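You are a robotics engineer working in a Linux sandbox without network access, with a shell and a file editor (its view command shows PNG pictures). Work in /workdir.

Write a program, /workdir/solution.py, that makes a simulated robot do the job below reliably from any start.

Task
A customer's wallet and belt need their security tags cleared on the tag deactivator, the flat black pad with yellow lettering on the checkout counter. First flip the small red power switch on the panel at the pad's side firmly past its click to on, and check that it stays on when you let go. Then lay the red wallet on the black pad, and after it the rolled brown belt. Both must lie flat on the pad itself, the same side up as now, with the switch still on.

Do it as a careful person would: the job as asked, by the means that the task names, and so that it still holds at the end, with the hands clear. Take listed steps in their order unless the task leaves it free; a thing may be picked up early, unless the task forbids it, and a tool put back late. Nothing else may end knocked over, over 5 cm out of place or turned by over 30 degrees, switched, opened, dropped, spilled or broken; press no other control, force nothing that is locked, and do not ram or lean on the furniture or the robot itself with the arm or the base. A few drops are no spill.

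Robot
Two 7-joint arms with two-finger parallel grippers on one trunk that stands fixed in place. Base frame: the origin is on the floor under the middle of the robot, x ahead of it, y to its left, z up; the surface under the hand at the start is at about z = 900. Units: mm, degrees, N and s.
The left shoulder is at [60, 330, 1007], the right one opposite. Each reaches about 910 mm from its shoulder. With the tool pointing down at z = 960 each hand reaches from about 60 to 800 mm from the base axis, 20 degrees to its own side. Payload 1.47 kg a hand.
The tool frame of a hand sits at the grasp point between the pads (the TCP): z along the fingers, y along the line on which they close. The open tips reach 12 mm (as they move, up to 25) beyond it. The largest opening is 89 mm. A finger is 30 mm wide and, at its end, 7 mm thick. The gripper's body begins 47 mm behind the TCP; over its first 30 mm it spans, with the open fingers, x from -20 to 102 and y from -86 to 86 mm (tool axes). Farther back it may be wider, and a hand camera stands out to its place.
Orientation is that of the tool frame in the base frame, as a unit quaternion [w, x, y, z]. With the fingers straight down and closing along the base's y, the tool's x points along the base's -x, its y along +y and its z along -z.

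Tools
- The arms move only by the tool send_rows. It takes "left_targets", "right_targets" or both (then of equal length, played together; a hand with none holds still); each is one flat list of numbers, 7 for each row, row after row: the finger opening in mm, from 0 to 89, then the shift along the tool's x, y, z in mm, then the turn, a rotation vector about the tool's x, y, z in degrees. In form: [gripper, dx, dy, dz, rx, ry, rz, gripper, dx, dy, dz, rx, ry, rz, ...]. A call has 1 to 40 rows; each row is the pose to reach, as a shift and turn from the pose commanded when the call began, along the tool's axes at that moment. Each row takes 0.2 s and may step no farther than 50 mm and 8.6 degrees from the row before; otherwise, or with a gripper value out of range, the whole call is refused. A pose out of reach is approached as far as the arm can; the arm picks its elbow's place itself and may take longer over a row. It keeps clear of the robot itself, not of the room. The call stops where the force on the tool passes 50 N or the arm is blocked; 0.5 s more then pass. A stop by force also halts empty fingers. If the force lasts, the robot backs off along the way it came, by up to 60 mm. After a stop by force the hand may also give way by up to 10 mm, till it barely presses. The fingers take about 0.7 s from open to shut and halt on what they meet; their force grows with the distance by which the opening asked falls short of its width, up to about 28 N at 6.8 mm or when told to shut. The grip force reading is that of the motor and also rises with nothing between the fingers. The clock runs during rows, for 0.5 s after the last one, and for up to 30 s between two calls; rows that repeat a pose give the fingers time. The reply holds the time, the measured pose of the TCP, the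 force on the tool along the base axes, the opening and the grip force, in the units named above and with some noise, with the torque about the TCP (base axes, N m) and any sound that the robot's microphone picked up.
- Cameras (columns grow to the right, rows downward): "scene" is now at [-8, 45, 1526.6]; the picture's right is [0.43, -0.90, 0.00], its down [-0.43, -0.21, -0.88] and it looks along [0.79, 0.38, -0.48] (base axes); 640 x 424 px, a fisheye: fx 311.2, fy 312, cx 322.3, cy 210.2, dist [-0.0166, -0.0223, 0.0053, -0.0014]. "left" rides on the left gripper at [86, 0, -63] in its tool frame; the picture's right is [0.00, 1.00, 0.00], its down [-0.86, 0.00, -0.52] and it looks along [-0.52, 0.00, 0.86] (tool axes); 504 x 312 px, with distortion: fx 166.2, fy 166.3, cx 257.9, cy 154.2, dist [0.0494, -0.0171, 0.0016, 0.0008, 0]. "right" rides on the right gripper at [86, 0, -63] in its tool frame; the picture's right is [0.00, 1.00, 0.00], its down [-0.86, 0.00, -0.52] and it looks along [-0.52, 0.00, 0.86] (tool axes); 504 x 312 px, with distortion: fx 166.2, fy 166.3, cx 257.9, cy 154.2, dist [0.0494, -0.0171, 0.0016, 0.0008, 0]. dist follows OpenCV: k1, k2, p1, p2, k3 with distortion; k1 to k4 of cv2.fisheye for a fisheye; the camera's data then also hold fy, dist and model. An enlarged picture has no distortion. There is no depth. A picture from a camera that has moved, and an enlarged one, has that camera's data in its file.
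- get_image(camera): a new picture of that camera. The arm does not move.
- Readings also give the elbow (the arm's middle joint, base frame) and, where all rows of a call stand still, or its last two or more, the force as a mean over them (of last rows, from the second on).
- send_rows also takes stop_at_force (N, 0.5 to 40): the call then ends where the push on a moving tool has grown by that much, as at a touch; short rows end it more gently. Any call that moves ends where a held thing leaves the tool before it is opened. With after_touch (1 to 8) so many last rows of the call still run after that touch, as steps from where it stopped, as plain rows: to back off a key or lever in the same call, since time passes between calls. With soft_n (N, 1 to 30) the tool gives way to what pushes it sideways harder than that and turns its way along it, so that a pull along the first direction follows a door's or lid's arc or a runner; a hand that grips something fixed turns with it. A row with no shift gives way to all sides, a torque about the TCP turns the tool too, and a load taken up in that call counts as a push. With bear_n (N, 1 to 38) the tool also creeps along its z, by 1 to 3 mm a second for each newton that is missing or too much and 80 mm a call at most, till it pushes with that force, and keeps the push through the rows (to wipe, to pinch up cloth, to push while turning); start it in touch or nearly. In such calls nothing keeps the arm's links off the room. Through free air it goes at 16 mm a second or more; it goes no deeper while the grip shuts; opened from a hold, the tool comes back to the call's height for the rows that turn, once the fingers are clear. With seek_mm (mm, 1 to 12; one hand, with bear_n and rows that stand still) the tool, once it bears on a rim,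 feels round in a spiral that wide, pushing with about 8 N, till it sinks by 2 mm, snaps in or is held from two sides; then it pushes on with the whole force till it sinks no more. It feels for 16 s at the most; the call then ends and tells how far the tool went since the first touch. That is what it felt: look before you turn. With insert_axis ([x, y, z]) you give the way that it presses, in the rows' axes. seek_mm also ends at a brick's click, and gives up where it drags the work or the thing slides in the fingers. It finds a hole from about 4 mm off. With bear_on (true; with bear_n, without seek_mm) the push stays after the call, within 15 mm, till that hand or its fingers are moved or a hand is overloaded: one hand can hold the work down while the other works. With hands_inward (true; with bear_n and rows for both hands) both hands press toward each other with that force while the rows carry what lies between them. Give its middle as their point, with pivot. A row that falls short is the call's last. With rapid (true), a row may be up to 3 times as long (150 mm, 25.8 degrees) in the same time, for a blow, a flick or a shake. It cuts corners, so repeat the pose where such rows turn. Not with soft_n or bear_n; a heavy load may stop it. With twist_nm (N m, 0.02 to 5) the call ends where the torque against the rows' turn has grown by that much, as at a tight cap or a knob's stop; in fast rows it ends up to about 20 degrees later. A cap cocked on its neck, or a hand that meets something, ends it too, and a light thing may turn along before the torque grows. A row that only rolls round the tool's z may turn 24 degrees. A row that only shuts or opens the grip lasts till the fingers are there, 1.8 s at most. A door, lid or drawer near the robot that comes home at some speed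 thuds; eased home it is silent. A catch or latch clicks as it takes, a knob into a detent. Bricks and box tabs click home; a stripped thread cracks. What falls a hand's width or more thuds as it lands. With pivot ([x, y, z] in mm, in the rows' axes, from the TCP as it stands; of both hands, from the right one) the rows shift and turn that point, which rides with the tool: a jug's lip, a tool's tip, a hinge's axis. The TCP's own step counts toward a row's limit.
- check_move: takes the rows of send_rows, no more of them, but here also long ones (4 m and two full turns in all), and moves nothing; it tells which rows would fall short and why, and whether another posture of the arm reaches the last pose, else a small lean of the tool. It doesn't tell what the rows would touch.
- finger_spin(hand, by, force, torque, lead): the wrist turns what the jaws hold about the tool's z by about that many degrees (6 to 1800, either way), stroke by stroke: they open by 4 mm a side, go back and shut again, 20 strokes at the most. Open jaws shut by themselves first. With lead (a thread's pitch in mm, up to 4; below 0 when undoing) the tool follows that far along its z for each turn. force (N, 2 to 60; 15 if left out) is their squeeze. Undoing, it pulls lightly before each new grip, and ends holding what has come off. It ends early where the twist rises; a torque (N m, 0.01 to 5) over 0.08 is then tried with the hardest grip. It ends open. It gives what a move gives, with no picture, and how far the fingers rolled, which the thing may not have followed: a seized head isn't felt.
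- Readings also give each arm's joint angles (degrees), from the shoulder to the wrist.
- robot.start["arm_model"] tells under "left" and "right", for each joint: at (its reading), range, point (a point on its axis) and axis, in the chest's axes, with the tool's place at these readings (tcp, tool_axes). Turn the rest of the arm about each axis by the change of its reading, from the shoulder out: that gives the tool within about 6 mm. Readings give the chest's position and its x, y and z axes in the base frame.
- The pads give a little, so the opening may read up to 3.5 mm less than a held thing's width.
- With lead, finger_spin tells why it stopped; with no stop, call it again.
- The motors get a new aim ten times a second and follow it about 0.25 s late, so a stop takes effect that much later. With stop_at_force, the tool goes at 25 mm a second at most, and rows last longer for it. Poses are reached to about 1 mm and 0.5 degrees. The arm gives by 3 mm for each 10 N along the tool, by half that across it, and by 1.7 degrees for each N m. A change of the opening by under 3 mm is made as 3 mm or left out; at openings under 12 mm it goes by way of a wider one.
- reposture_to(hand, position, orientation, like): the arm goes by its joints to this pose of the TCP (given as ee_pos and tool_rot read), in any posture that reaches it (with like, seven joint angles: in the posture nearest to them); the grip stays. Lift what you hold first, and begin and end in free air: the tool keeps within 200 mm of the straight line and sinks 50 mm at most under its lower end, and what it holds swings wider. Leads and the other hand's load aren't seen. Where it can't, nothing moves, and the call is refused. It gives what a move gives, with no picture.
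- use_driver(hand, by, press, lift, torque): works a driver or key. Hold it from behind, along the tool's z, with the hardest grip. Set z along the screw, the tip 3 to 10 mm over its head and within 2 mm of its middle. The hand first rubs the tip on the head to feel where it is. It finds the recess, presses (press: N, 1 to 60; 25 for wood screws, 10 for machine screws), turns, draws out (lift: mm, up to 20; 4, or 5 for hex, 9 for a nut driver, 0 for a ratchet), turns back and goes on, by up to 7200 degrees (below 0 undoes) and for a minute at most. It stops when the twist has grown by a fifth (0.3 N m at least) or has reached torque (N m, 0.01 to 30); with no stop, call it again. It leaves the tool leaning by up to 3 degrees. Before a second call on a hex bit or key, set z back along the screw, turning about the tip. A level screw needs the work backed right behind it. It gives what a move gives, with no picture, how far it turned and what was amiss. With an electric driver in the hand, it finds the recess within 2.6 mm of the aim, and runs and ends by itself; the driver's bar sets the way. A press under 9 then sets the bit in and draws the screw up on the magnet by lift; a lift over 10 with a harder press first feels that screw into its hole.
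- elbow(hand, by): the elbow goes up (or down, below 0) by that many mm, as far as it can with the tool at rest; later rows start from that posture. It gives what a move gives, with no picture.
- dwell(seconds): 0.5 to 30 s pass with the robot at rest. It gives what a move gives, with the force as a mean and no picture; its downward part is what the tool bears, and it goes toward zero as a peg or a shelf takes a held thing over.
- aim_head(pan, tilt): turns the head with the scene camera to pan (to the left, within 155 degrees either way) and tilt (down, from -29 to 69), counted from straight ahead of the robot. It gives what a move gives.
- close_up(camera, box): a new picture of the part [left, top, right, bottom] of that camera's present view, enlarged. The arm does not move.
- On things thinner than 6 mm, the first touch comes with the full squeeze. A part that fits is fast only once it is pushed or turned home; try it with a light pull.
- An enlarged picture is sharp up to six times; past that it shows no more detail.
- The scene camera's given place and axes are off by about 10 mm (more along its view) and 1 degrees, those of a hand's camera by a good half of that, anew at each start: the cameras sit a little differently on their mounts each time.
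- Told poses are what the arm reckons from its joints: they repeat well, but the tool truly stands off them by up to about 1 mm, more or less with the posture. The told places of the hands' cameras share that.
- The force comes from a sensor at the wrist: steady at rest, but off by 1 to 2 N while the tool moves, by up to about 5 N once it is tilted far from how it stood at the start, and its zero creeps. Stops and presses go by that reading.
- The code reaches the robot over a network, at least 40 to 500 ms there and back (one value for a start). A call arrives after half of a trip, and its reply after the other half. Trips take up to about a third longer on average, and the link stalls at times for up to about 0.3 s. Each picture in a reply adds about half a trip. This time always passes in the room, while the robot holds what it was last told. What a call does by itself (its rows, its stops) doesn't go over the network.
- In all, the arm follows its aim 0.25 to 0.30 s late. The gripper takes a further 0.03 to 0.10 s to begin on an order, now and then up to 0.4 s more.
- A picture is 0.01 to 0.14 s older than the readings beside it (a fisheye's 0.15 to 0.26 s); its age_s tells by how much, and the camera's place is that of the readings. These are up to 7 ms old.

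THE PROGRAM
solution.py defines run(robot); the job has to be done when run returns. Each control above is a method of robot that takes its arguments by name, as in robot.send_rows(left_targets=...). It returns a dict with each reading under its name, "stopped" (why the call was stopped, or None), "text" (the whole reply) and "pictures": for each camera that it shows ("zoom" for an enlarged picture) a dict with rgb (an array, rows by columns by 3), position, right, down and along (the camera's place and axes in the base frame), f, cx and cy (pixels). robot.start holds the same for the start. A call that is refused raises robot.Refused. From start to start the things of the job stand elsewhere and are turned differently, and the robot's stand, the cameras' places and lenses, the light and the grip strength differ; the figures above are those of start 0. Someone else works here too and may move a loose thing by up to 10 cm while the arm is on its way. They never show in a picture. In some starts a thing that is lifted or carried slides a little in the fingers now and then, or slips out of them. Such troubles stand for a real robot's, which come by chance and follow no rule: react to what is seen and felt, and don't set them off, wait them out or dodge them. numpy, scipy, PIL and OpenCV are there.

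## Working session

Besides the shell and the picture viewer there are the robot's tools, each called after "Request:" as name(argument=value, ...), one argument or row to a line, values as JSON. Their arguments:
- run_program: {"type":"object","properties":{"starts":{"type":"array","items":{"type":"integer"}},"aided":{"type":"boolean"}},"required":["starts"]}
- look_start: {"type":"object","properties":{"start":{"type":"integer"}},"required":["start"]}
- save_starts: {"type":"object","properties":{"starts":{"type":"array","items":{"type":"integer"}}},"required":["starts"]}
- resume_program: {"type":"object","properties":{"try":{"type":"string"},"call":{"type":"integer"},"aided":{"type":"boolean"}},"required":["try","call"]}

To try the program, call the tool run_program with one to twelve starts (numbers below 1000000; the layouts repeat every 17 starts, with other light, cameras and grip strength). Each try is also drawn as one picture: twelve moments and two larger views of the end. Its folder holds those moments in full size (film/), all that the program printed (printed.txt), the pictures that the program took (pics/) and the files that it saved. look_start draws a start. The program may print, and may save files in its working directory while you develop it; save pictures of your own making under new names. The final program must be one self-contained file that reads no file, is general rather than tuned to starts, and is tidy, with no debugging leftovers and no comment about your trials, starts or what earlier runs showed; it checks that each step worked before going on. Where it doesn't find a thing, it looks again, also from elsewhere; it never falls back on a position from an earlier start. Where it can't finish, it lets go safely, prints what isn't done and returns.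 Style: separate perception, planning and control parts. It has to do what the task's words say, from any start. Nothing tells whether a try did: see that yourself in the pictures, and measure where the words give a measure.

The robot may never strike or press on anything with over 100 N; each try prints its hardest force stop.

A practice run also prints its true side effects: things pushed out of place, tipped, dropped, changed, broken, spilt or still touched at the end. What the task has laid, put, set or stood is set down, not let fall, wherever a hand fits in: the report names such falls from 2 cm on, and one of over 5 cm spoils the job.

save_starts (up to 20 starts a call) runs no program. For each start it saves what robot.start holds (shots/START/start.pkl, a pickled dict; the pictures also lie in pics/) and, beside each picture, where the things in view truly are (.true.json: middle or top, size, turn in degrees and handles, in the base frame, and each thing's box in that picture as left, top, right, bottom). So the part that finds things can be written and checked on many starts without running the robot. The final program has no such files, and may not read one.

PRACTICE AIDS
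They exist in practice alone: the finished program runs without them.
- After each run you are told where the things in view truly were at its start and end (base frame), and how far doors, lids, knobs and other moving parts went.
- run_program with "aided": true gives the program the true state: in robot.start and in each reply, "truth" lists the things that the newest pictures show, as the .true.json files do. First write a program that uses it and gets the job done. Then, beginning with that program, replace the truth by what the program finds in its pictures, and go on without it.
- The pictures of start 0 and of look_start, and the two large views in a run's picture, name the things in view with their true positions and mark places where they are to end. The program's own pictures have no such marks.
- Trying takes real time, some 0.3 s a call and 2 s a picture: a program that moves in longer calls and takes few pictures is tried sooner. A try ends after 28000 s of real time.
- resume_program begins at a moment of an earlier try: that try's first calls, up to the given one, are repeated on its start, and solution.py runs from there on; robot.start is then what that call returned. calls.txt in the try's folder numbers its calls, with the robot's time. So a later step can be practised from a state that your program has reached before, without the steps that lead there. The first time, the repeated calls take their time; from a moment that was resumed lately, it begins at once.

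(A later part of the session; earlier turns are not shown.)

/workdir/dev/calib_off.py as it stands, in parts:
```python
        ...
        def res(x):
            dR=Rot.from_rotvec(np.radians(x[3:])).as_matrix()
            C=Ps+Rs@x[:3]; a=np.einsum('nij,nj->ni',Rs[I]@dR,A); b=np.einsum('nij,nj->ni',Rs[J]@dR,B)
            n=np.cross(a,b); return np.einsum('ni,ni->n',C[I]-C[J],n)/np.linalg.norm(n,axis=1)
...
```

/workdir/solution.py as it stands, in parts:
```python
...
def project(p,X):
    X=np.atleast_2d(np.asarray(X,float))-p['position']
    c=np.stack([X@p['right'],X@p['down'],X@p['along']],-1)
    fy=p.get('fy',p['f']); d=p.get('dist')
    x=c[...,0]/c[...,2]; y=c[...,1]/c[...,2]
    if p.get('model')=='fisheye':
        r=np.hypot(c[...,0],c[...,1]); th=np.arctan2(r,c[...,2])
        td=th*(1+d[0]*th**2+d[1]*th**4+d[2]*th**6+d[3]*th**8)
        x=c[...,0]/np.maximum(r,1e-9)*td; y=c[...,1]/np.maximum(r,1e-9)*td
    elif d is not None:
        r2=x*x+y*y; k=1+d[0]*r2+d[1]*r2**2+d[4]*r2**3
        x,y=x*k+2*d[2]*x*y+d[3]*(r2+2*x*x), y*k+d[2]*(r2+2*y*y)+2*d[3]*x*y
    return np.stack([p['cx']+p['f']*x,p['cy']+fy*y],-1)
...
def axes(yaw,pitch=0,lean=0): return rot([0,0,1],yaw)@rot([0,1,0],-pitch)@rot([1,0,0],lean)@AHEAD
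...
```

```bash
cd /workdir; mkdir -p src; cat > src/a_head.py <<'E'
"""Switch the tag deactivator on, then lay the wallet and the belt on its pad.

The wallet is wider than a gripper opens, so both hands carry it between their shut
fingertips. The belt is taken by its wall, with one finger in its hole.

Parts: geometry, perception (pictures to places), planning (places to poses),
control (poses to rows), and the job that ties them together. Units: mm, degrees, N.
"""
from collections import namedtuple
from itertools import combinations, product

import cv2
import numpy as np
from scipy.optimize import least_squares, minimize
from scipy.spatial import ConvexHull, cKDTree
from scipy.spatial.transform import Rotation

# The things of the job.
COUNTER_Z = 900.0                            # about; it is measured before anything is touched
PAD_SIZE = np.array([210.0, 290.0, 22.0])    # depth, width, height
PANEL_WIDTH = 55.0
LEVER_HEIGHT = 68.0                          # middle of the switch's lever over the counter
WALLET_SIZE = np.array([114.0, 90.0, 19.0])
BELT_RADIUS, BELT_HOLE, BELT_HEIGHT = 47.0, 21.0, 34.0

# The robot.
SIDES = {"left": 1, "right": -1}
WIDE_OPEN = 89.0
FINGER_WIDTH, FINGER_THICKNESS = 30.0, 7.0
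SHUT_TIPS = 24.0                             # nearly shut tips reach this far beyond the TCP
MAX_ROWS = 40


class Setback(Exception):
    """A step did not work; it may be tried again from a new look."""


# ----------------------------------------------------------------------------------------
# Geometry
# ----------------------------------------------------------------------------------------

Pose = namedtuple("Pose", "pos axes")
X, Y, Z = np.eye(3)


def turn(axis, degrees):
    return Rotation.from_rotvec(np.asarray(axis) * degrees, degrees=True).as_matrix()


def turn_between(axes, other):
    """The rotation vector, about the first axes, that leads to the other axes."""
    return Rotation.from_matrix(axes.T @ other).as_rotvec(degrees=True)


def tool_axes(yaw=0.0, pitch=0.0, lean=0.0):
    """Fingers down with the camera toward yaw; pitch swings the tips that way, lean to its left."""
    return turn(Z, yaw) @ turn(Y, -pitch) @ turn(X, lean) @ np.diag([1.0, -1.0, -1.0])


def heading(yaw):
    return turn(Z, yaw) @ X


def bearing(vector):
    return np.degrees(np.arctan2(vector[1], vector[0]))


def wrap(angle, period=360.0):
    return (angle + period / 2) % period - period / 2


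def at_height(point, z):
    return np.array([point[0], point[1], z], float)


def unit(vectors):
    return vectors / np.linalg.norm(vectors, axis=-1, keepdims=True)


def plane_grid(centre, half, step):
    """Points of a level plane round centre; the first index runs along x, the second along y."""
    half = np.broadcast_to(half, 2)
    xs, ys = (np.arange(-h, h + step / 2, step) for h in half)
    return np.stack(np.meshgrid(xs, ys, [0.0], indexing="ij"), -1)[:, :, 0] + centre


E
cat > src/b_camera.py <<'E'
# ----------------------------------------------------------------------------------------
# Perception: cameras
# ----------------------------------------------------------------------------------------

class View:
    """A picture and its camera's place, corrected by the error of the camera's mount."""

    def __init__(self, camera, picture, mount=np.zeros(6)):
        self.camera, self.picture = camera, picture
        self.rgb = np.asarray(picture["rgb"], np.float32)
        told = np.stack([picture["right"], picture["down"], picture["along"]], 1)
        self.pos = picture["position"] + told @ mount[:3]
        self.axes = told @ turn(mount[3:], 1.0)

    def pixels(self, points):
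        picture = self.picture
        x, y, z = np.moveaxis((np.asarray(points) - self.pos) @ self.axes, -1, 0)
        dist = picture.get("dist", np.zeros(5))
        if picture.get("model") == "fisheye":
            radius = np.maximum(np.hypot(x, y), 1e-9)
            angle = np.arctan2(radius, z)
            scale = angle * np.polyval([*dist[::-1], 1.0], angle ** 2) / radius
            x, y = x * scale, y * scale
        else:
            x, y = np.clip(np.array([x, y]) / np.maximum(z, 1e-3), -2.0, 2.0)
            k1, k2, p1, p2, k3 = dist
            r2 = x * x + y * y
            scale = np.polyval([k3, k2, k1, 1.0], r2)
            x, y = (x * scale + 2 * p1 * x * y + p2 * (r2 + 2 * x * x),
                    y * scale + 2 * p2 * x * y + p1 * (r2 + 2 * y * y))
        return np.stack([picture["cx"] + picture["f"] * x,
                         picture["cy"] + picture.get("fy", picture["f"]) * y], -1)

    def sample(self, grid):
        """The colours at a grid of points, and which of the points the picture holds."""
        u, v = np.moveaxis(self.pixels(grid).astype(np.float32), -1, 0)
        height, width = self.rgb.shape[:2]
        seen = (u >= 1) & (u <= width - 2) & (v >= 1) & (v <= height - 2)
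        seen &= unit(grid - self.pos) @ self.axes[:, 2] > 0.5
        return cv2.remap(self.rgb, u, v, cv2.INTER_LINEAR, borderMode=cv2.BORDER_REPLICATE), seen

    def onto_plane(self, points, z):
        """Where the lines of sight through the points meet a level plane."""
        sight = np.asarray(points) - self.pos
        return self.pos + sight * ((z - self.pos[2]) / sight[..., 2:])

    def box_round(self, centre, half):
        """The part of the picture that shows a level patch, as close_up wants it."""
        pixels = self.pixels(plane_grid(centre, half, np.min(half) / 2)).reshape(-1, 2)
        size = np.array(self.rgb.shape[1::-1])
        low = np.clip(pixels.min(0), 0, size - 24)
        high = np.clip(pixels.max(0), low + 24, size)
        return [int(edge) for edge in (*low, *high)]


def landmarks(view, grid):
    """Distinct spots of a picture, laid flat on a plane: their places and descriptions."""
    colours, seen = view.sample(grid)
    if view.camera != "scene":
        sight = unit(grid - view.pos) @ view.axes
        seen &= sight[..., 1] < 0.15 * sight[..., 2]          # the gripper fills the rest
        seen &= np.linalg.norm(grid - view.pos, axis=-1) < 500
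    grey = cv2.cvtColor(colours, cv2.COLOR_RGB2GRAY).astype(np.uint8)
    sift = cv2.SIFT_create(contrastThreshold=0.015, enable_precise_upscale=True)
    spots = [spot for spot in sift.detect(grey, seen.astype(np.uint8)) if spot.size < 14]
    spots, descriptions = sift.compute(grey, spots)
    step = grid[1, 0, 0] - grid[0, 0, 0]
    places = [grid[0, 0] + step * np.array([spot.pt[1], spot.pt[0], 0.0]) for spot in spots]
    return np.array(places), descriptions


def matched_sights(views, grid):
    """Landmarks that two views share: the views' numbers and both lines of sight in camera axes."""
    marks = [landmarks(view, grid) for view in views]
    pairs, sights = [], []
    for i, j in combinations(range(len(views)), 2):
        if min(len(marks[i][0]), len(marks[j][0])) < 2 or np.linalg.norm(views[i].pos - views[j].pos) < 40:
            continue
        for best, second in cv2.BFMatcher().knnMatch(marks[i][1], marks[j][1], k=2):
            first, other = marks[i][0][best.queryIdx], marks[j][0][best.trainIdx]
            if best.distance < 0.75 * second.distance and np.linalg.norm(first - other) < 70:
                pairs.append((i, j))
                sights.append([(first - views[i].pos) @ views[i].axes, (other - views[j].pos) @ views[j].axes])
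    return np.array(pairs), unit(np.array(sights).reshape(-1, 2, 3))


def calibrate(views, grid):
    """The mount errors that make the lines of sight to shared landmarks meet, and those landmarks."""
    cameras = sorted({view.camera for view in views})
    pairs, sights = matched_sights(views, grid)
    if len(pairs) < 100:
        raise Setback("the cameras share too few landmarks")
    which = np.array([cameras.index(view.camera) for view in views])
    places, frames = np.array([view.pos for view in views]), np.array([view.axes for view in views])
    usual = np.tile([10.0, 10.0, 10.0, 1.0, 1.0, 1.0], len(cameras))

    def lines(errors):
        errors = errors.reshape(-1, 6)[which]
        starts = places + np.einsum("nij,nj->ni", frames, errors[:, :3])
        turned = frames @ Rotation.from_rotvec(errors[:, 3:], degrees=True).as_matrix()
        ways = np.einsum("npij,npj->npi", turned[pairs], sights)
        return starts[pairs[:, 0]], starts[pairs[:, 1]], ways[:, 0], ways[:, 1]

    def misses(errors):
        start, other_start, way, other_way = lines(errors)
        apart = np.sum((start - other_start) * unit(np.cross(way, other_way)), 1)
        return np.concatenate([apart, 0.3 * errors / usual])

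    errors = np.zeros(len(usual))
    for tolerance in (8.0, 2.0, 0.7):
        errors = least_squares(misses, errors, loss="cauchy", f_scale=tolerance, x_scale=usual).x
    meeting = np.abs(misses(errors)[:len(pairs)]) < 1.0
    for number, camera in enumerate(cameras):
        if np.sum(meeting & (which[pairs] == number).any(1)) < 30:
            raise Setback(f"the {camera} camera could not be calibrated")
    start, other_start, way, other_way = (part[meeting] for part in lines(errors))
    across = np.cross(other_way, np.cross(way, other_way))
    depth = np.sum((other_start - start) * across, 1) / np.sum(way * across, 1)
    return dict(zip(cameras, errors.reshape(-1, 6))), start + depth[:, None] * way


E
cat > src/e_control.py <<'E'
# ----------------------------------------------------------------------------------------
# Control
# ----------------------------------------------------------------------------------------

def row_to(origin, pose, opening):
    shift = origin.axes.T @ (pose.pos - origin.pos)
    return [float(number) for number in (opening, *shift, *turn_between(origin.axes, pose.axes))]


class Body:
    """The arms, head and cameras. It keeps each hand's commanded pose, since rows count from it."""

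    def __init__(self, robot):
        self.robot = robot
        self.reading = robot.start
        self.aim = {hand: self.pose(hand) for hand in SIDES}
        self.opening = dict.fromkeys(SIDES, WIDE_OPEN)
        self.mounts = {}
        self.sounds = []

    def pose(self, hand):
        w, x, y, z = self.reading[hand + "_tool_rot"]
        return Pose(np.array(self.reading[hand + "_ee_pos"]), Rotation.from_quat([x, y, z, w]).as_matrix())

    def force(self, hand):
        return np.array(self.reading[hand + "_contact_force"])

    def width(self, hand):
        return self.reading[hand + "_opening"]

    def is_at(self, hand, pose, within):
        now = self.pose(hand)
        return (np.linalg.norm(now.pos - pose.pos) < within
                and np.linalg.norm(turn_between(now.axes, pose.axes)) < max(within, 1.5))

    def play(self, tracks, loaded=False, **options):
        """Play one pose a row for each hand; tell whether the hands got to the end.

        Loaded hands stand off their aim by what the arms give, which is no fault.
        """
        count = len(next(iter(tracks.values())))
        for first in range(0, count, MAX_ROWS):
            part = {hand: track[first:first + MAX_ROWS] for hand, track in tracks.items()}
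            rows = {hand + "_targets": [number for pose in track
                                        for number in row_to(self.aim[hand], pose, self.opening[hand])]
                    for hand, track in part.items()}
            self.reading = self.robot.send_rows(**rows, **options)
            self.sounds.append(str(self.reading.get("heard", "")))
            stopped = bool(self.reading["stopped"])
            arrived = all(self.is_at(hand, track[-1], 14.0 if loaded else 4.0) for hand, track in part.items())
            for hand, track in part.items():
                keep = arrived and not stopped and (loaded or self.is_at(hand, track[-1], 1.0))
                self.aim[hand] = track[-1] if keep else self.pose(hand)
            if stopped or not arrived:
                return False
        return True

    def try_move(self, goals, step=40.0, rest=0, **options):
        """Move the hands straight to their goals, at most step mm a row, and rest some rows there."""
        spans = {hand: (goal.pos - self.aim[hand].pos, turn_between(self.aim[hand].axes, goal.axes))
                 for hand, goal in goals.items()}
        count = int(max(max(np.linalg.norm(shift) / step, np.linalg.norm(swing) / 8.0)
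                        for shift, swing in spans.values())) + 1
        shares = np.minimum(np.arange(1, count + rest + 1) / count, 1.0)
        return self.play({hand: [Pose(self.aim[hand].pos + share * shift, self.aim[hand].axes @ turn(swing, share))
                                 for share in shares] for hand, (shift, swing) in spans.items()}, **options)

    def move(self, goals, **options):
        if not self.try_move(goals, **options):
            raise Setback(self.reading["stopped"] or "a hand fell short of its goal")

    def grip(self, hand, opening, **options):
        self.opening[hand] = opening
        return self.try_move({hand: self.aim[hand]}, rest=4, **options)

    def can_reach(self, routes):
        """Whether each hand could pass through its poses from where it is."""
        rows = {hand + "_targets": [number for pose in route for number in row_to(self.aim[hand], pose, 0.0)]
                for hand, route in routes.items()}
        try:
            return "fall short" not in self.robot.check_move(**rows)["text"]
        except self.robot.Refused:
            return False

    def reposture(self, hand, pose, like):
        x, y, z, w = Rotation.from_matrix(pose.axes).as_quat()
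        self.reading = self.robot.reposture_to(hand=hand, position=[float(n) for n in pose.pos],
                                               orientation=[float(n) for n in (w, x, y, z)], like=like)
        self.aim[hand] = self.pose(hand)

    def aim_head(self, pan, tilt):
        self.reading = self.robot.aim_head(pan=float(pan), tilt=float(tilt))

    def look(self, camera):
        picture = self.robot.get_image(camera=camera)["pictures"][camera]
        return View(camera, picture, self.mounts.get(camera, np.zeros(6)))

    def enlarge(self, view, centre, half):
        """A new, enlarged picture of a level patch; the camera has to stand as it did for view."""
        picture = self.robot.close_up(camera=view.camera, box=view.box_round(centre, half))["pictures"]["zoom"]
        return View(view.camera, picture, self.mounts.get(view.camera, np.zeros(6)))


E
cat > dev/spy.py <<'E'


# ---- development recorder ----
import pickle as _pickle, time as _time, traceback as _tb
_trace = open('trace.txt', 'w')
def note(*a):
    _trace.write(' '.join(str(np.round(x, 1).tolist()) if isinstance(x, (np.ndarray, float)) else str(x) for x in a) + '\n'); _trace.flush()
class _Spy:
    def __init__(s, robot):
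        s._r = robot; s.start = robot.start; s.Refused = robot.Refused; s.log = []; s.n = 0
    def __getattr__(s, name):
        f = getattr(s._r, name)
        def call(**kw):
            s.n += 1
            try: r = f(**kw)
            except s.Refused as e:
                note(s.n, name, 'REFUSED', e); raise
            if r['pictures']:
                s.log.append(dict(n=s.n, camera=kw['camera'], zoom=name == 'close_up', pic=list(r['pictures'].values())[0], truth=r.get('truth')))
                note(s.n, name, kw['camera'], *[f"{t['name'][7:]}{t['centre']}y{t['yaw']}t{t['tilt']}" for t in r.get('truth') or [] if t['name'].startswith('tagged')])
            elif name == 'check_move': note(s.n, name, r['text'][:110].replace('\n', ' '))
            else:
                hs = [h for h in SIDES if h + '_targets' in kw or kw.get('hand') == h]
                usual = ('left_', 'right_', 'chest', 'head', 'left joints', 'right joints', 'stopped', 'text', 'truth', 'pictures', 'stops so')
                note(s.n, name, 't', r['t'], *[f"{h[0]}{r[h+'_ee_pos']} F{r[h+'_contact_force']} o{r[h+'_opening']}/{r[h+'_grip_force']}" for h in hs],
                     *([f"J{r[h+'_joint angles']}" for h in hs] if name == 'reposture_to' else []),
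                     {k: str(v)[:90] for k, v in r.items() if k != 't' and not k.startswith(usual)} or '', (r['stopped'] or '')[:90])
            return r
        return call
_run = run
def run(robot):
    spy = _Spy(robot)
    try: _run(spy)
    finally: _pickle.dump(spy.log, open('log.pkl', 'wb'))
E
cat > dev/e10.py <<'E'
HOME=[0.0,-40.0,0.0,110.0,0.0,108.0,0.0]
SURVEY=[((400,190,1100),-25,28),((430,200,1090),-85,10),((600,130,1060),-10,35),((520,170,1080),45,5)]
def run(robot):
    b=Body(robot)
    park={h:Pose(np.array([300.,s*350,1220]),tool_axes()) for h,s in SIDES.items()}
    for h in SIDES: b.reposture(h,park[h],HOME)
    b.aim_head(5,45)
    v=b.look('scene')
    b.enlarge(v,np.array([590.,50,910]),(340,340))
    for (x,y,z),yaw,pitch in SURVEY:
        ok=b.try_move({h:Pose(np.array([x,s*y,z],float),tool_axes(s*yaw,pitch)) for h,s in SIDES.items()},rest=2)
        note(ok,b.reading['left_joint angles'],b.reading['right_joint angles'])
        for h in SIDES: b.look(h)
    b.move(park)
E
cat src/a_head.py src/b_camera.py src/e_control.py dev/e10.py dev/spy.py > solution.py
```

```text
(no output)
```

Request:
run_program(
  starts=[19,22,20],
  aided=true,
)

```text
start 19: the program ran to its end; ended at 25 s after 18 calls; force stops 0; side effects: none; picture: runs/013_start19/film.png
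truly, at the start (base frame, mm): tagged wallet middle [356.0, 221.0, 909.0], turned 73.0 degrees; tag deactivator pad top [810.0, 80.0, 922.0], turned -90.0 degrees; tagged belt middle [354.0, 69.0, 917.0], turned -133.0 degrees
truly, at the end (base frame, mm): tag deactivator power switch middle [754.0, -95.0, 964.0], turned to -25.0 degrees (shut -25.0, open 25.0); tagged wallet middle [356.0, 221.0, 909.0], turned 73.0 degrees; tag deactivator pad top [810.0, 80.0, 922.0], turned -90.0 degrees; tagged belt middle [354.0, 69.0, 917.0], turned -133.0 degrees; cash register clear key middle [567.0, -610.0, 1057.0], slid to -0.0 (shut 0.0, open 5.0); priced polish tin middle [568.0, 220.0, 912.0], turned -90.0 degrees
truly, parts that move: cash register clear key slides from 0 (shut) to 5 (open) mm: -0 at the start, -0 to -0 on the way, -0 at the end; tag deactivator power switch turns from -25 (shut) to 25 (open) degrees: -25 at the start, -25 to -25 on the way, -25 at the end

start 22: the program ran to its end; ended at 26 s after 18 calls; force stops 0; side effects: none; picture: runs/013_start22/film.png
truly, at the start (base frame, mm): tag deactivator power switch middle [704.0, -145.0, 964.0], turned to -25.0 degrees (shut -25.0, open 25.0); tagged wallet middle [313.0, 148.0, 909.0], turned -100.0 degrees; tag deactivator pad top [760.0, 30.0, 922.0], turned -90.0 degrees; tagged belt middle [560.0, 56.0, 917.0], turned -9.0 degrees
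truly, at the end (base frame, mm): tag deactivator power switch middle [704.0, -145.0, 964.0], turned to -25.0 degrees (shut -25.0, open 25.0); tagged wallet middle [313.0, 148.0, 909.0], turned -100.0 degrees; tag deactivator pad top [760.0, 30.0, 922.0], turned -90.0 degrees; tagged belt middle [560.0, 56.0, 917.0], turned -9.0 degrees; priced polish tin middle [550.0, 206.0, 912.0], turned -90.0 degrees
truly, parts that move: tag deactivator power switch turns from -25 (shut) to 25 (open) degrees: -25 at the start, -25 to -25 on the way, -25 at the end; cash register clear key slides from 0 (shut) to 5 (open) mm: -0 at the start, -0 to -0 on the way, -0 at the end

start 20: the program ran to its end; ended at 28 s after 18 calls; force stops 0; side effects: none; picture: runs/013_start20/film.png
truly, at the start (base frame, mm): tag deactivator power switch middle [704.0, -95.0, 964.0], turned to -25.0 degrees (shut -25.0, open 25.0); tagged wallet middle [521.0, 3.0, 909.0], turned 115.0 degrees; tag deactivator pad top [760.0, 80.0, 922.0], turned -90.0 degrees; tagged belt middle [338.0, -71.0, 917.0], turned -21.0 degrees; priced polish tin middle [550.0, 150.0, 912.0], turned -90.0 degrees
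truly, at the end (base frame, mm): tag deactivator power switch middle [704.0, -95.0, 964.0], turned to -25.0 degrees (shut -25.0, open 25.0); tagged wallet middle [521.0, 3.0, 909.0], turned 115.0 degrees; tag deactivator pad top [760.0, 80.0, 922.0], turned -90.0 degrees; tagged belt middle [338.0, -71.0, 917.0], turned -21.0 degrees; cash register clear key middle [517.0, -610.0, 1057.0], slid to -0.0 (shut 0.0, open 5.0); priced polish tin middle [550.0, 150.0, 912.0], turned -90.0 degrees
truly, parts that move: tag deactivator power switch turns from -25 (shut) to 25 (open) degrees: -25 at the start, -25 to -25 on the way, -25 at the end; cash register clear key slides from 0 (shut) to 5 (open) mm: -0 at the start, -0 to -0 on the way, -0 at the end
```

```bash
cd /workdir; cut -c1-220 runs/013_start19/trace.txt | grep -v get_image; grep -h -v -e get_image -e send_rows runs/013_start22/trace.txt | cut -c1-220
```

```text
1 reposture_to t 3.5 l[300.0, 350.6, 1220.3] F[0.2, -0.5, 0.3] o88.8/0.1 J[-3.5, -35.8, -0.7, 105.4, -0.3, 110.5, -4.4]  
2 reposture_to t 7.1 r[300.1, -350.0, 1219.8] F[0.1, 0.3, 0.0] o88.8/0.0 J[-3.0, -36.0, -1.0, 105.7, -0.5, 110.3, -3.8]  
3 aim_head t 8.6  
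5 close_up scene wallet[356.0, 221.0, 909.0]y73.0t0 belt[354.0, 69.0, 917.0]y-133.0t0
6 send_rows t 11.6 l[400.3, 189.7, 1099.9] F[-0.3, 0.2, 0.5] o88.8/0.2 r[399.1, -190.8, 1099.5] F[0.2, -0.1, 0.1] o88.8/0.1  
True [9.0, -44.4, 9.2, 141.8, 12.1, 54.9, -12.0] [8.5, -44.8, 9.4, 142.0, 12.5, 55.1, -12.9]
9 send_rows t 14.9 l[430.3, 200.0, 1089.6] F[-0.2, 0.1, 0.2] o88.8/0.1 r[430.3, -199.3, 1090.2] F[0.0, 0.0, 0.2] o88.8/0.0  
True [23.8, -20.1, -8.1, 118.1, 6.5, 78.0, -69.9] [23.2, -19.6, -7.8, 117.6, 7.0, 78.6, -70.5]
12 send_rows t 18.7 l[600.6, 129.7, 1060.4] F[-0.8, 0.1, 0.6] o88.8/0.2 r[599.9, -128.5, 1059.9] F[0.0, -0.1, 0.1] o88.8/0.0  
True [12.2, -3.8, 9.3, 119.9, -12.4, 29.8, 20.5] [11.8, -3.7, 9.7, 119.8, -11.6, 30.0, 20.0]
15 send_rows t 22.0 l[520.8, 170.3, 1080.1] F[-0.2, 0.0, 0.4] o88.8/0.1 r[519.8, -170.3, 1080.3] F[-0.2, 0.0, 0.0] o88.8/0.0  
True [10.5, -0.2, 10.8, 99.2, -4.6, 78.8, 67.2] [10.0, 0.0, 11.3, 98.7, -4.6, 79.5, 66.9]
18 send_rows t 25.3 l[299.5, 349.3, 1219.7] F[0.1, 0.3, 0.1] o88.8/0.0 r[300.2, -350.1, 1220.4] F[0.2, 0.0, -0.1] o88.8/0.0  
1 reposture_to t 3.5 l[299.5, 350.5, 1219.9] F[0.0, -0.1, 0.0] o88.7/0.0 J[-5.5, -35.9, 0.2, 105.6, 0.3, 110.5, -5.1]  
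2 reposture_to t 7.0 r[299.7, -350.4, 1220.0] F[0.0, -0.2, 0.3] o88.7/0.0 J[-3.7, -36.1, -0.6, 105.7, -0.3, 110.2, -4.2]  
3 aim_head t 8.4  
5 close_up scene wallet[313.0, 148.0, 909.0]y-100.0t0 belt[560.0, 56.0, 917.0]y-9.0t0
True [8.7, -44.6, 9.3, 142.0, 12.2, 54.8, -12.6] [9.1, -44.6, 9.0, 141.9, 12.1, 55.1, -12.7]
True [23.5, -19.8, -7.9, 117.8, 6.8, 78.2, -70.6] [23.9, -19.6, -8.3, 117.6, 7.0, 78.5, -70.4]
True [11.7, -3.8, 9.8, 120.0, -12.6, 30.0, 20.9] [11.7, -3.9, 9.7, 120.2, -12.8, 29.5, 20.9]
True [10.0, -0.3, 11.5, 99.3, -5.0, 79.1, 67.6] [9.9, -0.4, 11.4, 99.3, -4.7, 78.9, 67.4]
```

```bash
cd /workdir && ls && ls src dev runs && cat src/a_head.py src/b_camera.py
```

```text
dev
dev_list.py
pics
runs
shots
solution.py
src
start0
dev:
calib_off.py
e1.py
e10.py
e2.py
e3.py
e4.py
e5.py
e6.py
e7.py
e8.py
e9.py
lib.py
mont.py
mounts.pkl
rect.py
spy.py

runs:
002_start0
003_start0
004_start0
004_start2
005_start12
006_start0
006_start2
007_start12
008_start1
009_start3
010_start12
011_start12
012_start10
012_start15
012_start2
012_start4
012_start7
012_start8
013_start19
013_start20
013_start22

src:
a_head.py
b_camera.py
e_control.py
"""Switch the tag deactivator on, then lay the wallet and the belt on its pad.

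The wallet is wider than a gripper opens, so both hands carry it between their shut
fingertips. The belt is taken by its wall, with one finger in its hole.

Parts: geometry, perception (pictures to places), planning (places to poses),
control (poses to rows), and the job that ties them together. Units: mm, degrees, N.
"""
from collections import namedtuple
from itertools import combinations, product

import cv2
import numpy as np
from scipy.optimize import least_squares, minimize
from scipy.spatial import ConvexHull, cKDTree
from scipy.spatial.transform import Rotation

# The things of the job.
COUNTER_Z = 900.0                            # about; it is measured before anything is touched
PAD_SIZE = np.array([210.0, 290.0, 22.0])    # depth, width, height
PANEL_WIDTH = 55.0
LEVER_HEIGHT = 68.0                          # middle of the switch's lever over the counter
WALLET_SIZE = np.array([114.0, 90.0, 19.0])
BELT_RADIUS, BELT_HOLE, BELT_HEIGHT = 47.0, 21.0, 34.0

# The robot.
SIDES = {"left": 1, "right": -1}
WIDE_OPEN = 89.0
FINGER_WIDTH, FINGER_THICKNESS = 30.0, 7.0
SHUT_TIPS = 24.0                             # nearly shut tips reach this far beyond the TCP
MAX_ROWS = 40


class Setback(Exception):
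    """A step did not work; it may be tried again from a new look."""


# ----------------------------------------------------------------------------------------
# Geometry
# ----------------------------------------------------------------------------------------

Pose = namedtuple("Pose", "pos axes")
X, Y, Z = np.eye(3)


def turn(axis, degrees):
    return Rotation.from_rotvec(np.asarray(axis) * degrees, degrees=True).as_matrix()


def turn_between(axes, other):
    """The rotation vector, about the first axes, that leads to the other axes."""
    return Rotation.from_matrix(axes.T @ other).as_rotvec(degrees=True)


def tool_axes(yaw=0.0, pitch=0.0, lean=0.0):
    """Fingers down with the camera toward yaw; pitch swings the tips that way, lean to its left."""
    return turn(Z, yaw) @ turn(Y, -pitch) @ turn(X, lean) @ np.diag([1.0, -1.0, -1.0])


def heading(yaw):
    return turn(Z, yaw) @ X


def bearing(vector):
    return np.degrees(np.arctan2(vector[1], vector[0]))


def wrap(angle, period=360.0):
    return (angle + period / 2) % period - period / 2


def at_height(point, z):
    return np.array([point[0], point[1], z], float)


def unit(vectors):
    return vectors / np.linalg.norm(vectors, axis=-1, keepdims=True)


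def plane_grid(centre, half, step):
    """Points of a level plane round centre; the first index runs along x, the second along y."""
    half = np.broadcast_to(half, 2)
    xs, ys = (np.arange(-h, h + step / 2, step) for h in half)
    return np.stack(np.meshgrid(xs, ys, [0.0], indexing="ij"), -1)[:, :, 0] + centre


# ----------------------------------------------------------------------------------------
# Perception: cameras
# ----------------------------------------------------------------------------------------

class View:
    """A picture and its camera's place, corrected by the error of the camera's mount."""

    def __init__(self, camera, picture, mount=np.zeros(6)):
        self.camera, self.picture = camera, picture
        self.rgb = np.asarray(picture["rgb"], np.float32)
        told = np.stack([picture["right"], picture["down"], picture["along"]], 1)
        self.pos = picture["position"] + told @ mount[:3]
        self.axes = told @ turn(mount[3:], 1.0)

    def pixels(self, points):
        picture = self.picture
        x, y, z = np.moveaxis((np.asarray(points) - self.pos) @ self.axes, -1, 0)
        dist = picture.get("dist", np.zeros(5))
        if picture.get("model") == "fisheye":
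            radius = np.maximum(np.hypot(x, y), 1e-9)
            angle = np.arctan2(radius, z)
            scale = angle * np.polyval([*dist[::-1], 1.0], angle ** 2) / radius
            x, y = x * scale, y * scale
        else:
            x, y = np.clip(np.array([x, y]) / np.maximum(z, 1e-3), -2.0, 2.0)
            k1, k2, p1, p2, k3 = dist
            r2 = x * x + y * y
            scale = np.polyval([k3, k2, k1, 1.0], r2)
            x, y = (x * scale + 2 * p1 * x * y + p2 * (r2 + 2 * x * x),
                    y * scale + 2 * p2 * x * y + p1 * (r2 + 2 * y * y))
        return np.stack([picture["cx"] + picture["f"] * x,
                         picture["cy"] + picture.get("fy", picture["f"]) * y], -1)

    def sample(self, grid):
        """The colours at a grid of points, and which of the points the picture holds."""
        u, v = np.moveaxis(self.pixels(grid).astype(np.float32), -1, 0)
        height, width = self.rgb.shape[:2]
        seen = (u >= 1) & (u <= width - 2) & (v >= 1) & (v <= height - 2)
        seen &= unit(grid - self.pos) @ self.axes[:, 2] > 0.5
        return cv2.remap(self.rgb, u, v, cv2.INTER_LINEAR, borderMode=cv2.BORDER_REPLICATE), seen

    def onto_plane(self, points, z):
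        """Where the lines of sight through the points meet a level plane."""
        sight = np.asarray(points) - self.pos
        return self.pos + sight * ((z - self.pos[2]) / sight[..., 2:])

    def box_round(self, centre, half):
        """The part of the picture that shows a level patch, as close_up wants it."""
        pixels = self.pixels(plane_grid(centre, half, np.min(half) / 2)).reshape(-1, 2)
        size = np.array(self.rgb.shape[1::-1])
        low = np.clip(pixels.min(0), 0, size - 24)
        high = np.clip(pixels.max(0), low + 24, size)
        return [int(edge) for edge in (*low, *high)]


def landmarks(view, grid):
    """Distinct spots of a picture, laid flat on a plane: their places and descriptions."""
    colours, seen = view.sample(grid)
    if view.camera != "scene":
        sight = unit(grid - view.pos) @ view.axes
        seen &= sight[..., 1] < 0.15 * sight[..., 2]          # the gripper fills the rest
        seen &= np.linalg.norm(grid - view.pos, axis=-1) < 500
    grey = cv2.cvtColor(colours, cv2.COLOR_RGB2GRAY).astype(np.uint8)
    sift = cv2.SIFT_create(contrastThreshold=0.015, enable_precise_upscale=True)
    spots = [spot for spot in sift.detect(grey, seen.astype(np.uint8)) if spot.size < 14]
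    spots, descriptions = sift.compute(grey, spots)
    step = grid[1, 0, 0] - grid[0, 0, 0]
    places = [grid[0, 0] + step * np.array([spot.pt[1], spot.pt[0], 0.0]) for spot in spots]
    return np.array(places), descriptions


def matched_sights(views, grid):
    """Landmarks that two views share: the views' numbers and both lines of sight in camera axes."""
    marks = [landmarks(view, grid) for view in views]
    pairs, sights = [], []
    for i, j in combinations(range(len(views)), 2):
        if min(len(marks[i][0]), len(marks[j][0])) < 2 or np.linalg.norm(views[i].pos - views[j].pos) < 40:
            continue
        for best, second in cv2.BFMatcher().knnMatch(marks[i][1], marks[j][1], k=2):
            first, other = marks[i][0][best.queryIdx], marks[j][0][best.trainIdx]
            if best.distance < 0.75 * second.distance and np.linalg.norm(first - other) < 70:
                pairs.append((i, j))
                sights.append([(first - views[i].pos) @ views[i].axes, (other - views[j].pos) @ views[j].axes])
    return np.array(pairs), unit(np.array(sights).reshape(-1, 2, 3))


def calibrate(views, grid):
    """The mount errors that make the lines of sight to shared landmarks meet, and those landmarks."""
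    cameras = sorted({view.camera for view in views})
    pairs, sights = matched_sights(views, grid)
    if len(pairs) < 100:
        raise Setback("the cameras share too few landmarks")
    which = np.array([cameras.index(view.camera) for view in views])
    places, frames = np.array([view.pos for view in views]), np.array([view.axes for view in views])
    usual = np.tile([10.0, 10.0, 10.0, 1.0, 1.0, 1.0], len(cameras))

    def lines(errors):
        errors = errors.reshape(-1, 6)[which]
        starts = places + np.einsum("nij,nj->ni", frames, errors[:, :3])
        turned = frames @ Rotation.from_rotvec(errors[:, 3:], degrees=True).as_matrix()
        ways = np.einsum("npij,npj->npi", turned[pairs], sights)
        return starts[pairs[:, 0]], starts[pairs[:, 1]], ways[:, 0], ways[:, 1]

    def misses(errors):
        start, other_start, way, other_way = lines(errors)
        apart = np.sum((start - other_start) * unit(np.cross(way, other_way)), 1)
        return np.concatenate([apart, 0.3 * errors / usual])

    errors = np.zeros(len(usual))
    for tolerance in (8.0, 2.0, 0.7):
        errors = least_squares(misses, errors, loss="cauchy", f_scale=tolerance, x_scale=usual).x
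    meeting = np.abs(misses(errors)[:len(pairs)]) < 1.0
    for number, camera in enumerate(cameras):
        if np.sum(meeting & (which[pairs] == number).any(1)) < 30:
            raise Setback(f"the {camera} camera could not be calibrated")
    start, other_start, way, other_way = (part[meeting] for part in lines(errors))
    across = np.cross(other_way, np.cross(way, other_way))
    depth = np.sum((other_start - start) * across, 1) / np.sum(way * across, 1)
    return dict(zip(cameras, errors.reshape(-1, 6))), start + depth[:, None] * way
```

```bash
cd /workdir && cat src/e_control.py dev/spy.py dev/e10.py dev/mont.py
```

```text
# ----------------------------------------------------------------------------------------
# Control
# ----------------------------------------------------------------------------------------

def row_to(origin, pose, opening):
    shift = origin.axes.T @ (pose.pos - origin.pos)
    return [float(number) for number in (opening, *shift, *turn_between(origin.axes, pose.axes))]


class Body:
    """The arms, head and cameras. It keeps each hand's commanded pose, since rows count from it."""

    def __init__(self, robot):
        self.robot = robot
        self.reading = robot.start
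        self.aim = {hand: self.pose(hand) for hand in SIDES}
        self.opening = dict.fromkeys(SIDES, WIDE_OPEN)
        self.mounts = {}
        self.sounds = []

    def pose(self, hand):
        w, x, y, z = self.reading[hand + "_tool_rot"]
        return Pose(np.array(self.reading[hand + "_ee_pos"]), Rotation.from_quat([x, y, z, w]).as_matrix())

    def force(self, hand):
        return np.array(self.reading[hand + "_contact_force"])

    def width(self, hand):
        return self.reading[hand + "_opening"]

    def is_at(self, hand, pose, within):
        now = self.pose(hand)
        return (np.linalg.norm(now.pos - pose.pos) < within
                and np.linalg.norm(turn_between(now.axes, pose.axes)) < max(within, 1.5))

    def play(self, tracks, loaded=False, **options):
        """Play one pose a row for each hand; tell whether the hands got to the end.

        Loaded hands stand off their aim by what the arms give, which is no fault.
        """
        count = len(next(iter(tracks.values())))
        for first in range(0, count, MAX_ROWS):
            part = {hand: track[first:first + MAX_ROWS] for hand, track in tracks.items()}
            rows = {hand + "_targets": [number for pose in track
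                                        for number in row_to(self.aim[hand], pose, self.opening[hand])]
                    for hand, track in part.items()}
            self.reading = self.robot.send_rows(**rows, **options)
            self.sounds.append(str(self.reading.get("heard", "")))
            stopped = bool(self.reading["stopped"])
            arrived = all(self.is_at(hand, track[-1], 14.0 if loaded else 4.0) for hand, track in part.items())
            for hand, track in part.items():
                keep = arrived and not stopped and (loaded or self.is_at(hand, track[-1], 1.0))
                self.aim[hand] = track[-1] if keep else self.pose(hand)
            if stopped or not arrived:
                return False
        return True

    def try_move(self, goals, step=40.0, rest=0, **options):
        """Move the hands straight to their goals, at most step mm a row, and rest some rows there."""
        spans = {hand: (goal.pos - self.aim[hand].pos, turn_between(self.aim[hand].axes, goal.axes))
                 for hand, goal in goals.items()}
        count = int(max(max(np.linalg.norm(shift) / step, np.linalg.norm(swing) / 8.0)
                        for shift, swing in spans.values())) + 1
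        shares = np.minimum(np.arange(1, count + rest + 1) / count, 1.0)
        return self.play({hand: [Pose(self.aim[hand].pos + share * shift, self.aim[hand].axes @ turn(swing, share))
                                 for share in shares] for hand, (shift, swing) in spans.items()}, **options)

    def move(self, goals, **options):
        if not self.try_move(goals, **options):
            raise Setback(self.reading["stopped"] or "a hand fell short of its goal")

    def grip(self, hand, opening, **options):
        self.opening[hand] = opening
        return self.try_move({hand: self.aim[hand]}, rest=4, **options)

    def can_reach(self, routes):
        """Whether each hand could pass through its poses from where it is."""
        rows = {hand + "_targets": [number for pose in route for number in row_to(self.aim[hand], pose, 0.0)]
                for hand, route in routes.items()}
        try:
            return "fall short" not in self.robot.check_move(**rows)["text"]
        except self.robot.Refused:
            return False

    def reposture(self, hand, pose, like):
        x, y, z, w = Rotation.from_matrix(pose.axes).as_quat()
        self.reading = self.robot.reposture_to(hand=hand, position=[float(n) for n in pose.pos],
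                                               orientation=[float(n) for n in (w, x, y, z)], like=like)
        self.aim[hand] = self.pose(hand)

    def aim_head(self, pan, tilt):
        self.reading = self.robot.aim_head(pan=float(pan), tilt=float(tilt))

    def look(self, camera):
        picture = self.robot.get_image(camera=camera)["pictures"][camera]
        return View(camera, picture, self.mounts.get(camera, np.zeros(6)))

    def enlarge(self, view, centre, half):
        """A new, enlarged picture of a level patch; the camera has to stand as it did for view."""
        picture = self.robot.close_up(camera=view.camera, box=view.box_round(centre, half))["pictures"]["zoom"]
        return View(view.camera, picture, self.mounts.get(view.camera, np.zeros(6)))




# ---- development recorder ----
import pickle as _pickle, time as _time, traceback as _tb
_trace = open('trace.txt', 'w')
def note(*a):
    _trace.write(' '.join(str(np.round(x, 1).tolist()) if isinstance(x, (np.ndarray, float)) else str(x) for x in a) + '\n'); _trace.flush()
class _Spy:
    def __init__(s, robot):
        s._r = robot; s.start = robot.start; s.Refused = robot.Refused; s.log = []; s.n = 0
    def __getattr__(s, name):
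        f = getattr(s._r, name)
        def call(**kw):
            s.n += 1
            try: r = f(**kw)
            except s.Refused as e:
                note(s.n, name, 'REFUSED', e); raise
            if r['pictures']:
                s.log.append(dict(n=s.n, camera=kw['camera'], zoom=name == 'close_up', pic=list(r['pictures'].values())[0], truth=r.get('truth')))
                note(s.n, name, kw['camera'], *[f"{t['name'][7:]}{t['centre']}y{t['yaw']}t{t['tilt']}" for t in r.get('truth') or [] if t['name'].startswith('tagged')])
            elif name == 'check_move': note(s.n, name, r['text'][:110].replace('\n', ' '))
            else:
                hs = [h for h in SIDES if h + '_targets' in kw or kw.get('hand') == h]
                usual = ('left_', 'right_', 'chest', 'head', 'left joints', 'right joints', 'stopped', 'text', 'truth', 'pictures', 'stops so')
                note(s.n, name, 't', r['t'], *[f"{h[0]}{r[h+'_ee_pos']} F{r[h+'_contact_force']} o{r[h+'_opening']}/{r[h+'_grip_force']}" for h in hs],
                     *([f"J{r[h+'_joint angles']}" for h in hs] if name == 'reposture_to' else []),
                     {k: str(v)[:90] for k, v in r.items() if k != 't' and not k.startswith(usual)} or '', (r['stopped'] or '')[:90])
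            return r
        return call
_run = run
def run(robot):
    spy = _Spy(robot)
    try: _run(spy)
    finally: _pickle.dump(spy.log, open('log.pkl', 'wb'))
HOME=[0.0,-40.0,0.0,110.0,0.0,108.0,0.0]
SURVEY=[((400,190,1100),-25,28),((430,200,1090),-85,10),((600,130,1060),-10,35),((520,170,1080),45,5)]
def run(robot):
    b=Body(robot)
    park={h:Pose(np.array([300.,s*350,1220]),tool_axes()) for h,s in SIDES.items()}
    for h in SIDES: b.reposture(h,park[h],HOME)
    b.aim_head(5,45)
    v=b.look('scene')
    b.enlarge(v,np.array([590.,50,910]),(340,340))
    for (x,y,z),yaw,pitch in SURVEY:
        ok=b.try_move({h:Pose(np.array([x,s*y,z],float),tool_axes(s*yaw,pitch)) for h,s in SIDES.items()},rest=2)
        note(ok,b.reading['left_joint angles'],b.reading['right_joint angles'])
        for h in SIDES: b.look(h)
    b.move(park)
import sys
from PIL import Image
out=sys.argv[1]; cols=int(sys.argv[2]); size=int(sys.argv[3]); fs=sys.argv[4:]
ims=[Image.open(f).convert('RGB') for f in fs]
ims=[i.resize((size,int(i.height*size/i.width)),Image.LANCZOS) for i in ims]
h=max(i.height for i in ims); rows=(len(ims)+cols-1)//cols
W=Image.new('RGB',(size*cols,h*rows))
for k,i in enumerate(ims): W.paste(i,(size*(k%cols),h*(k//cols)))
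W.save(out)
```

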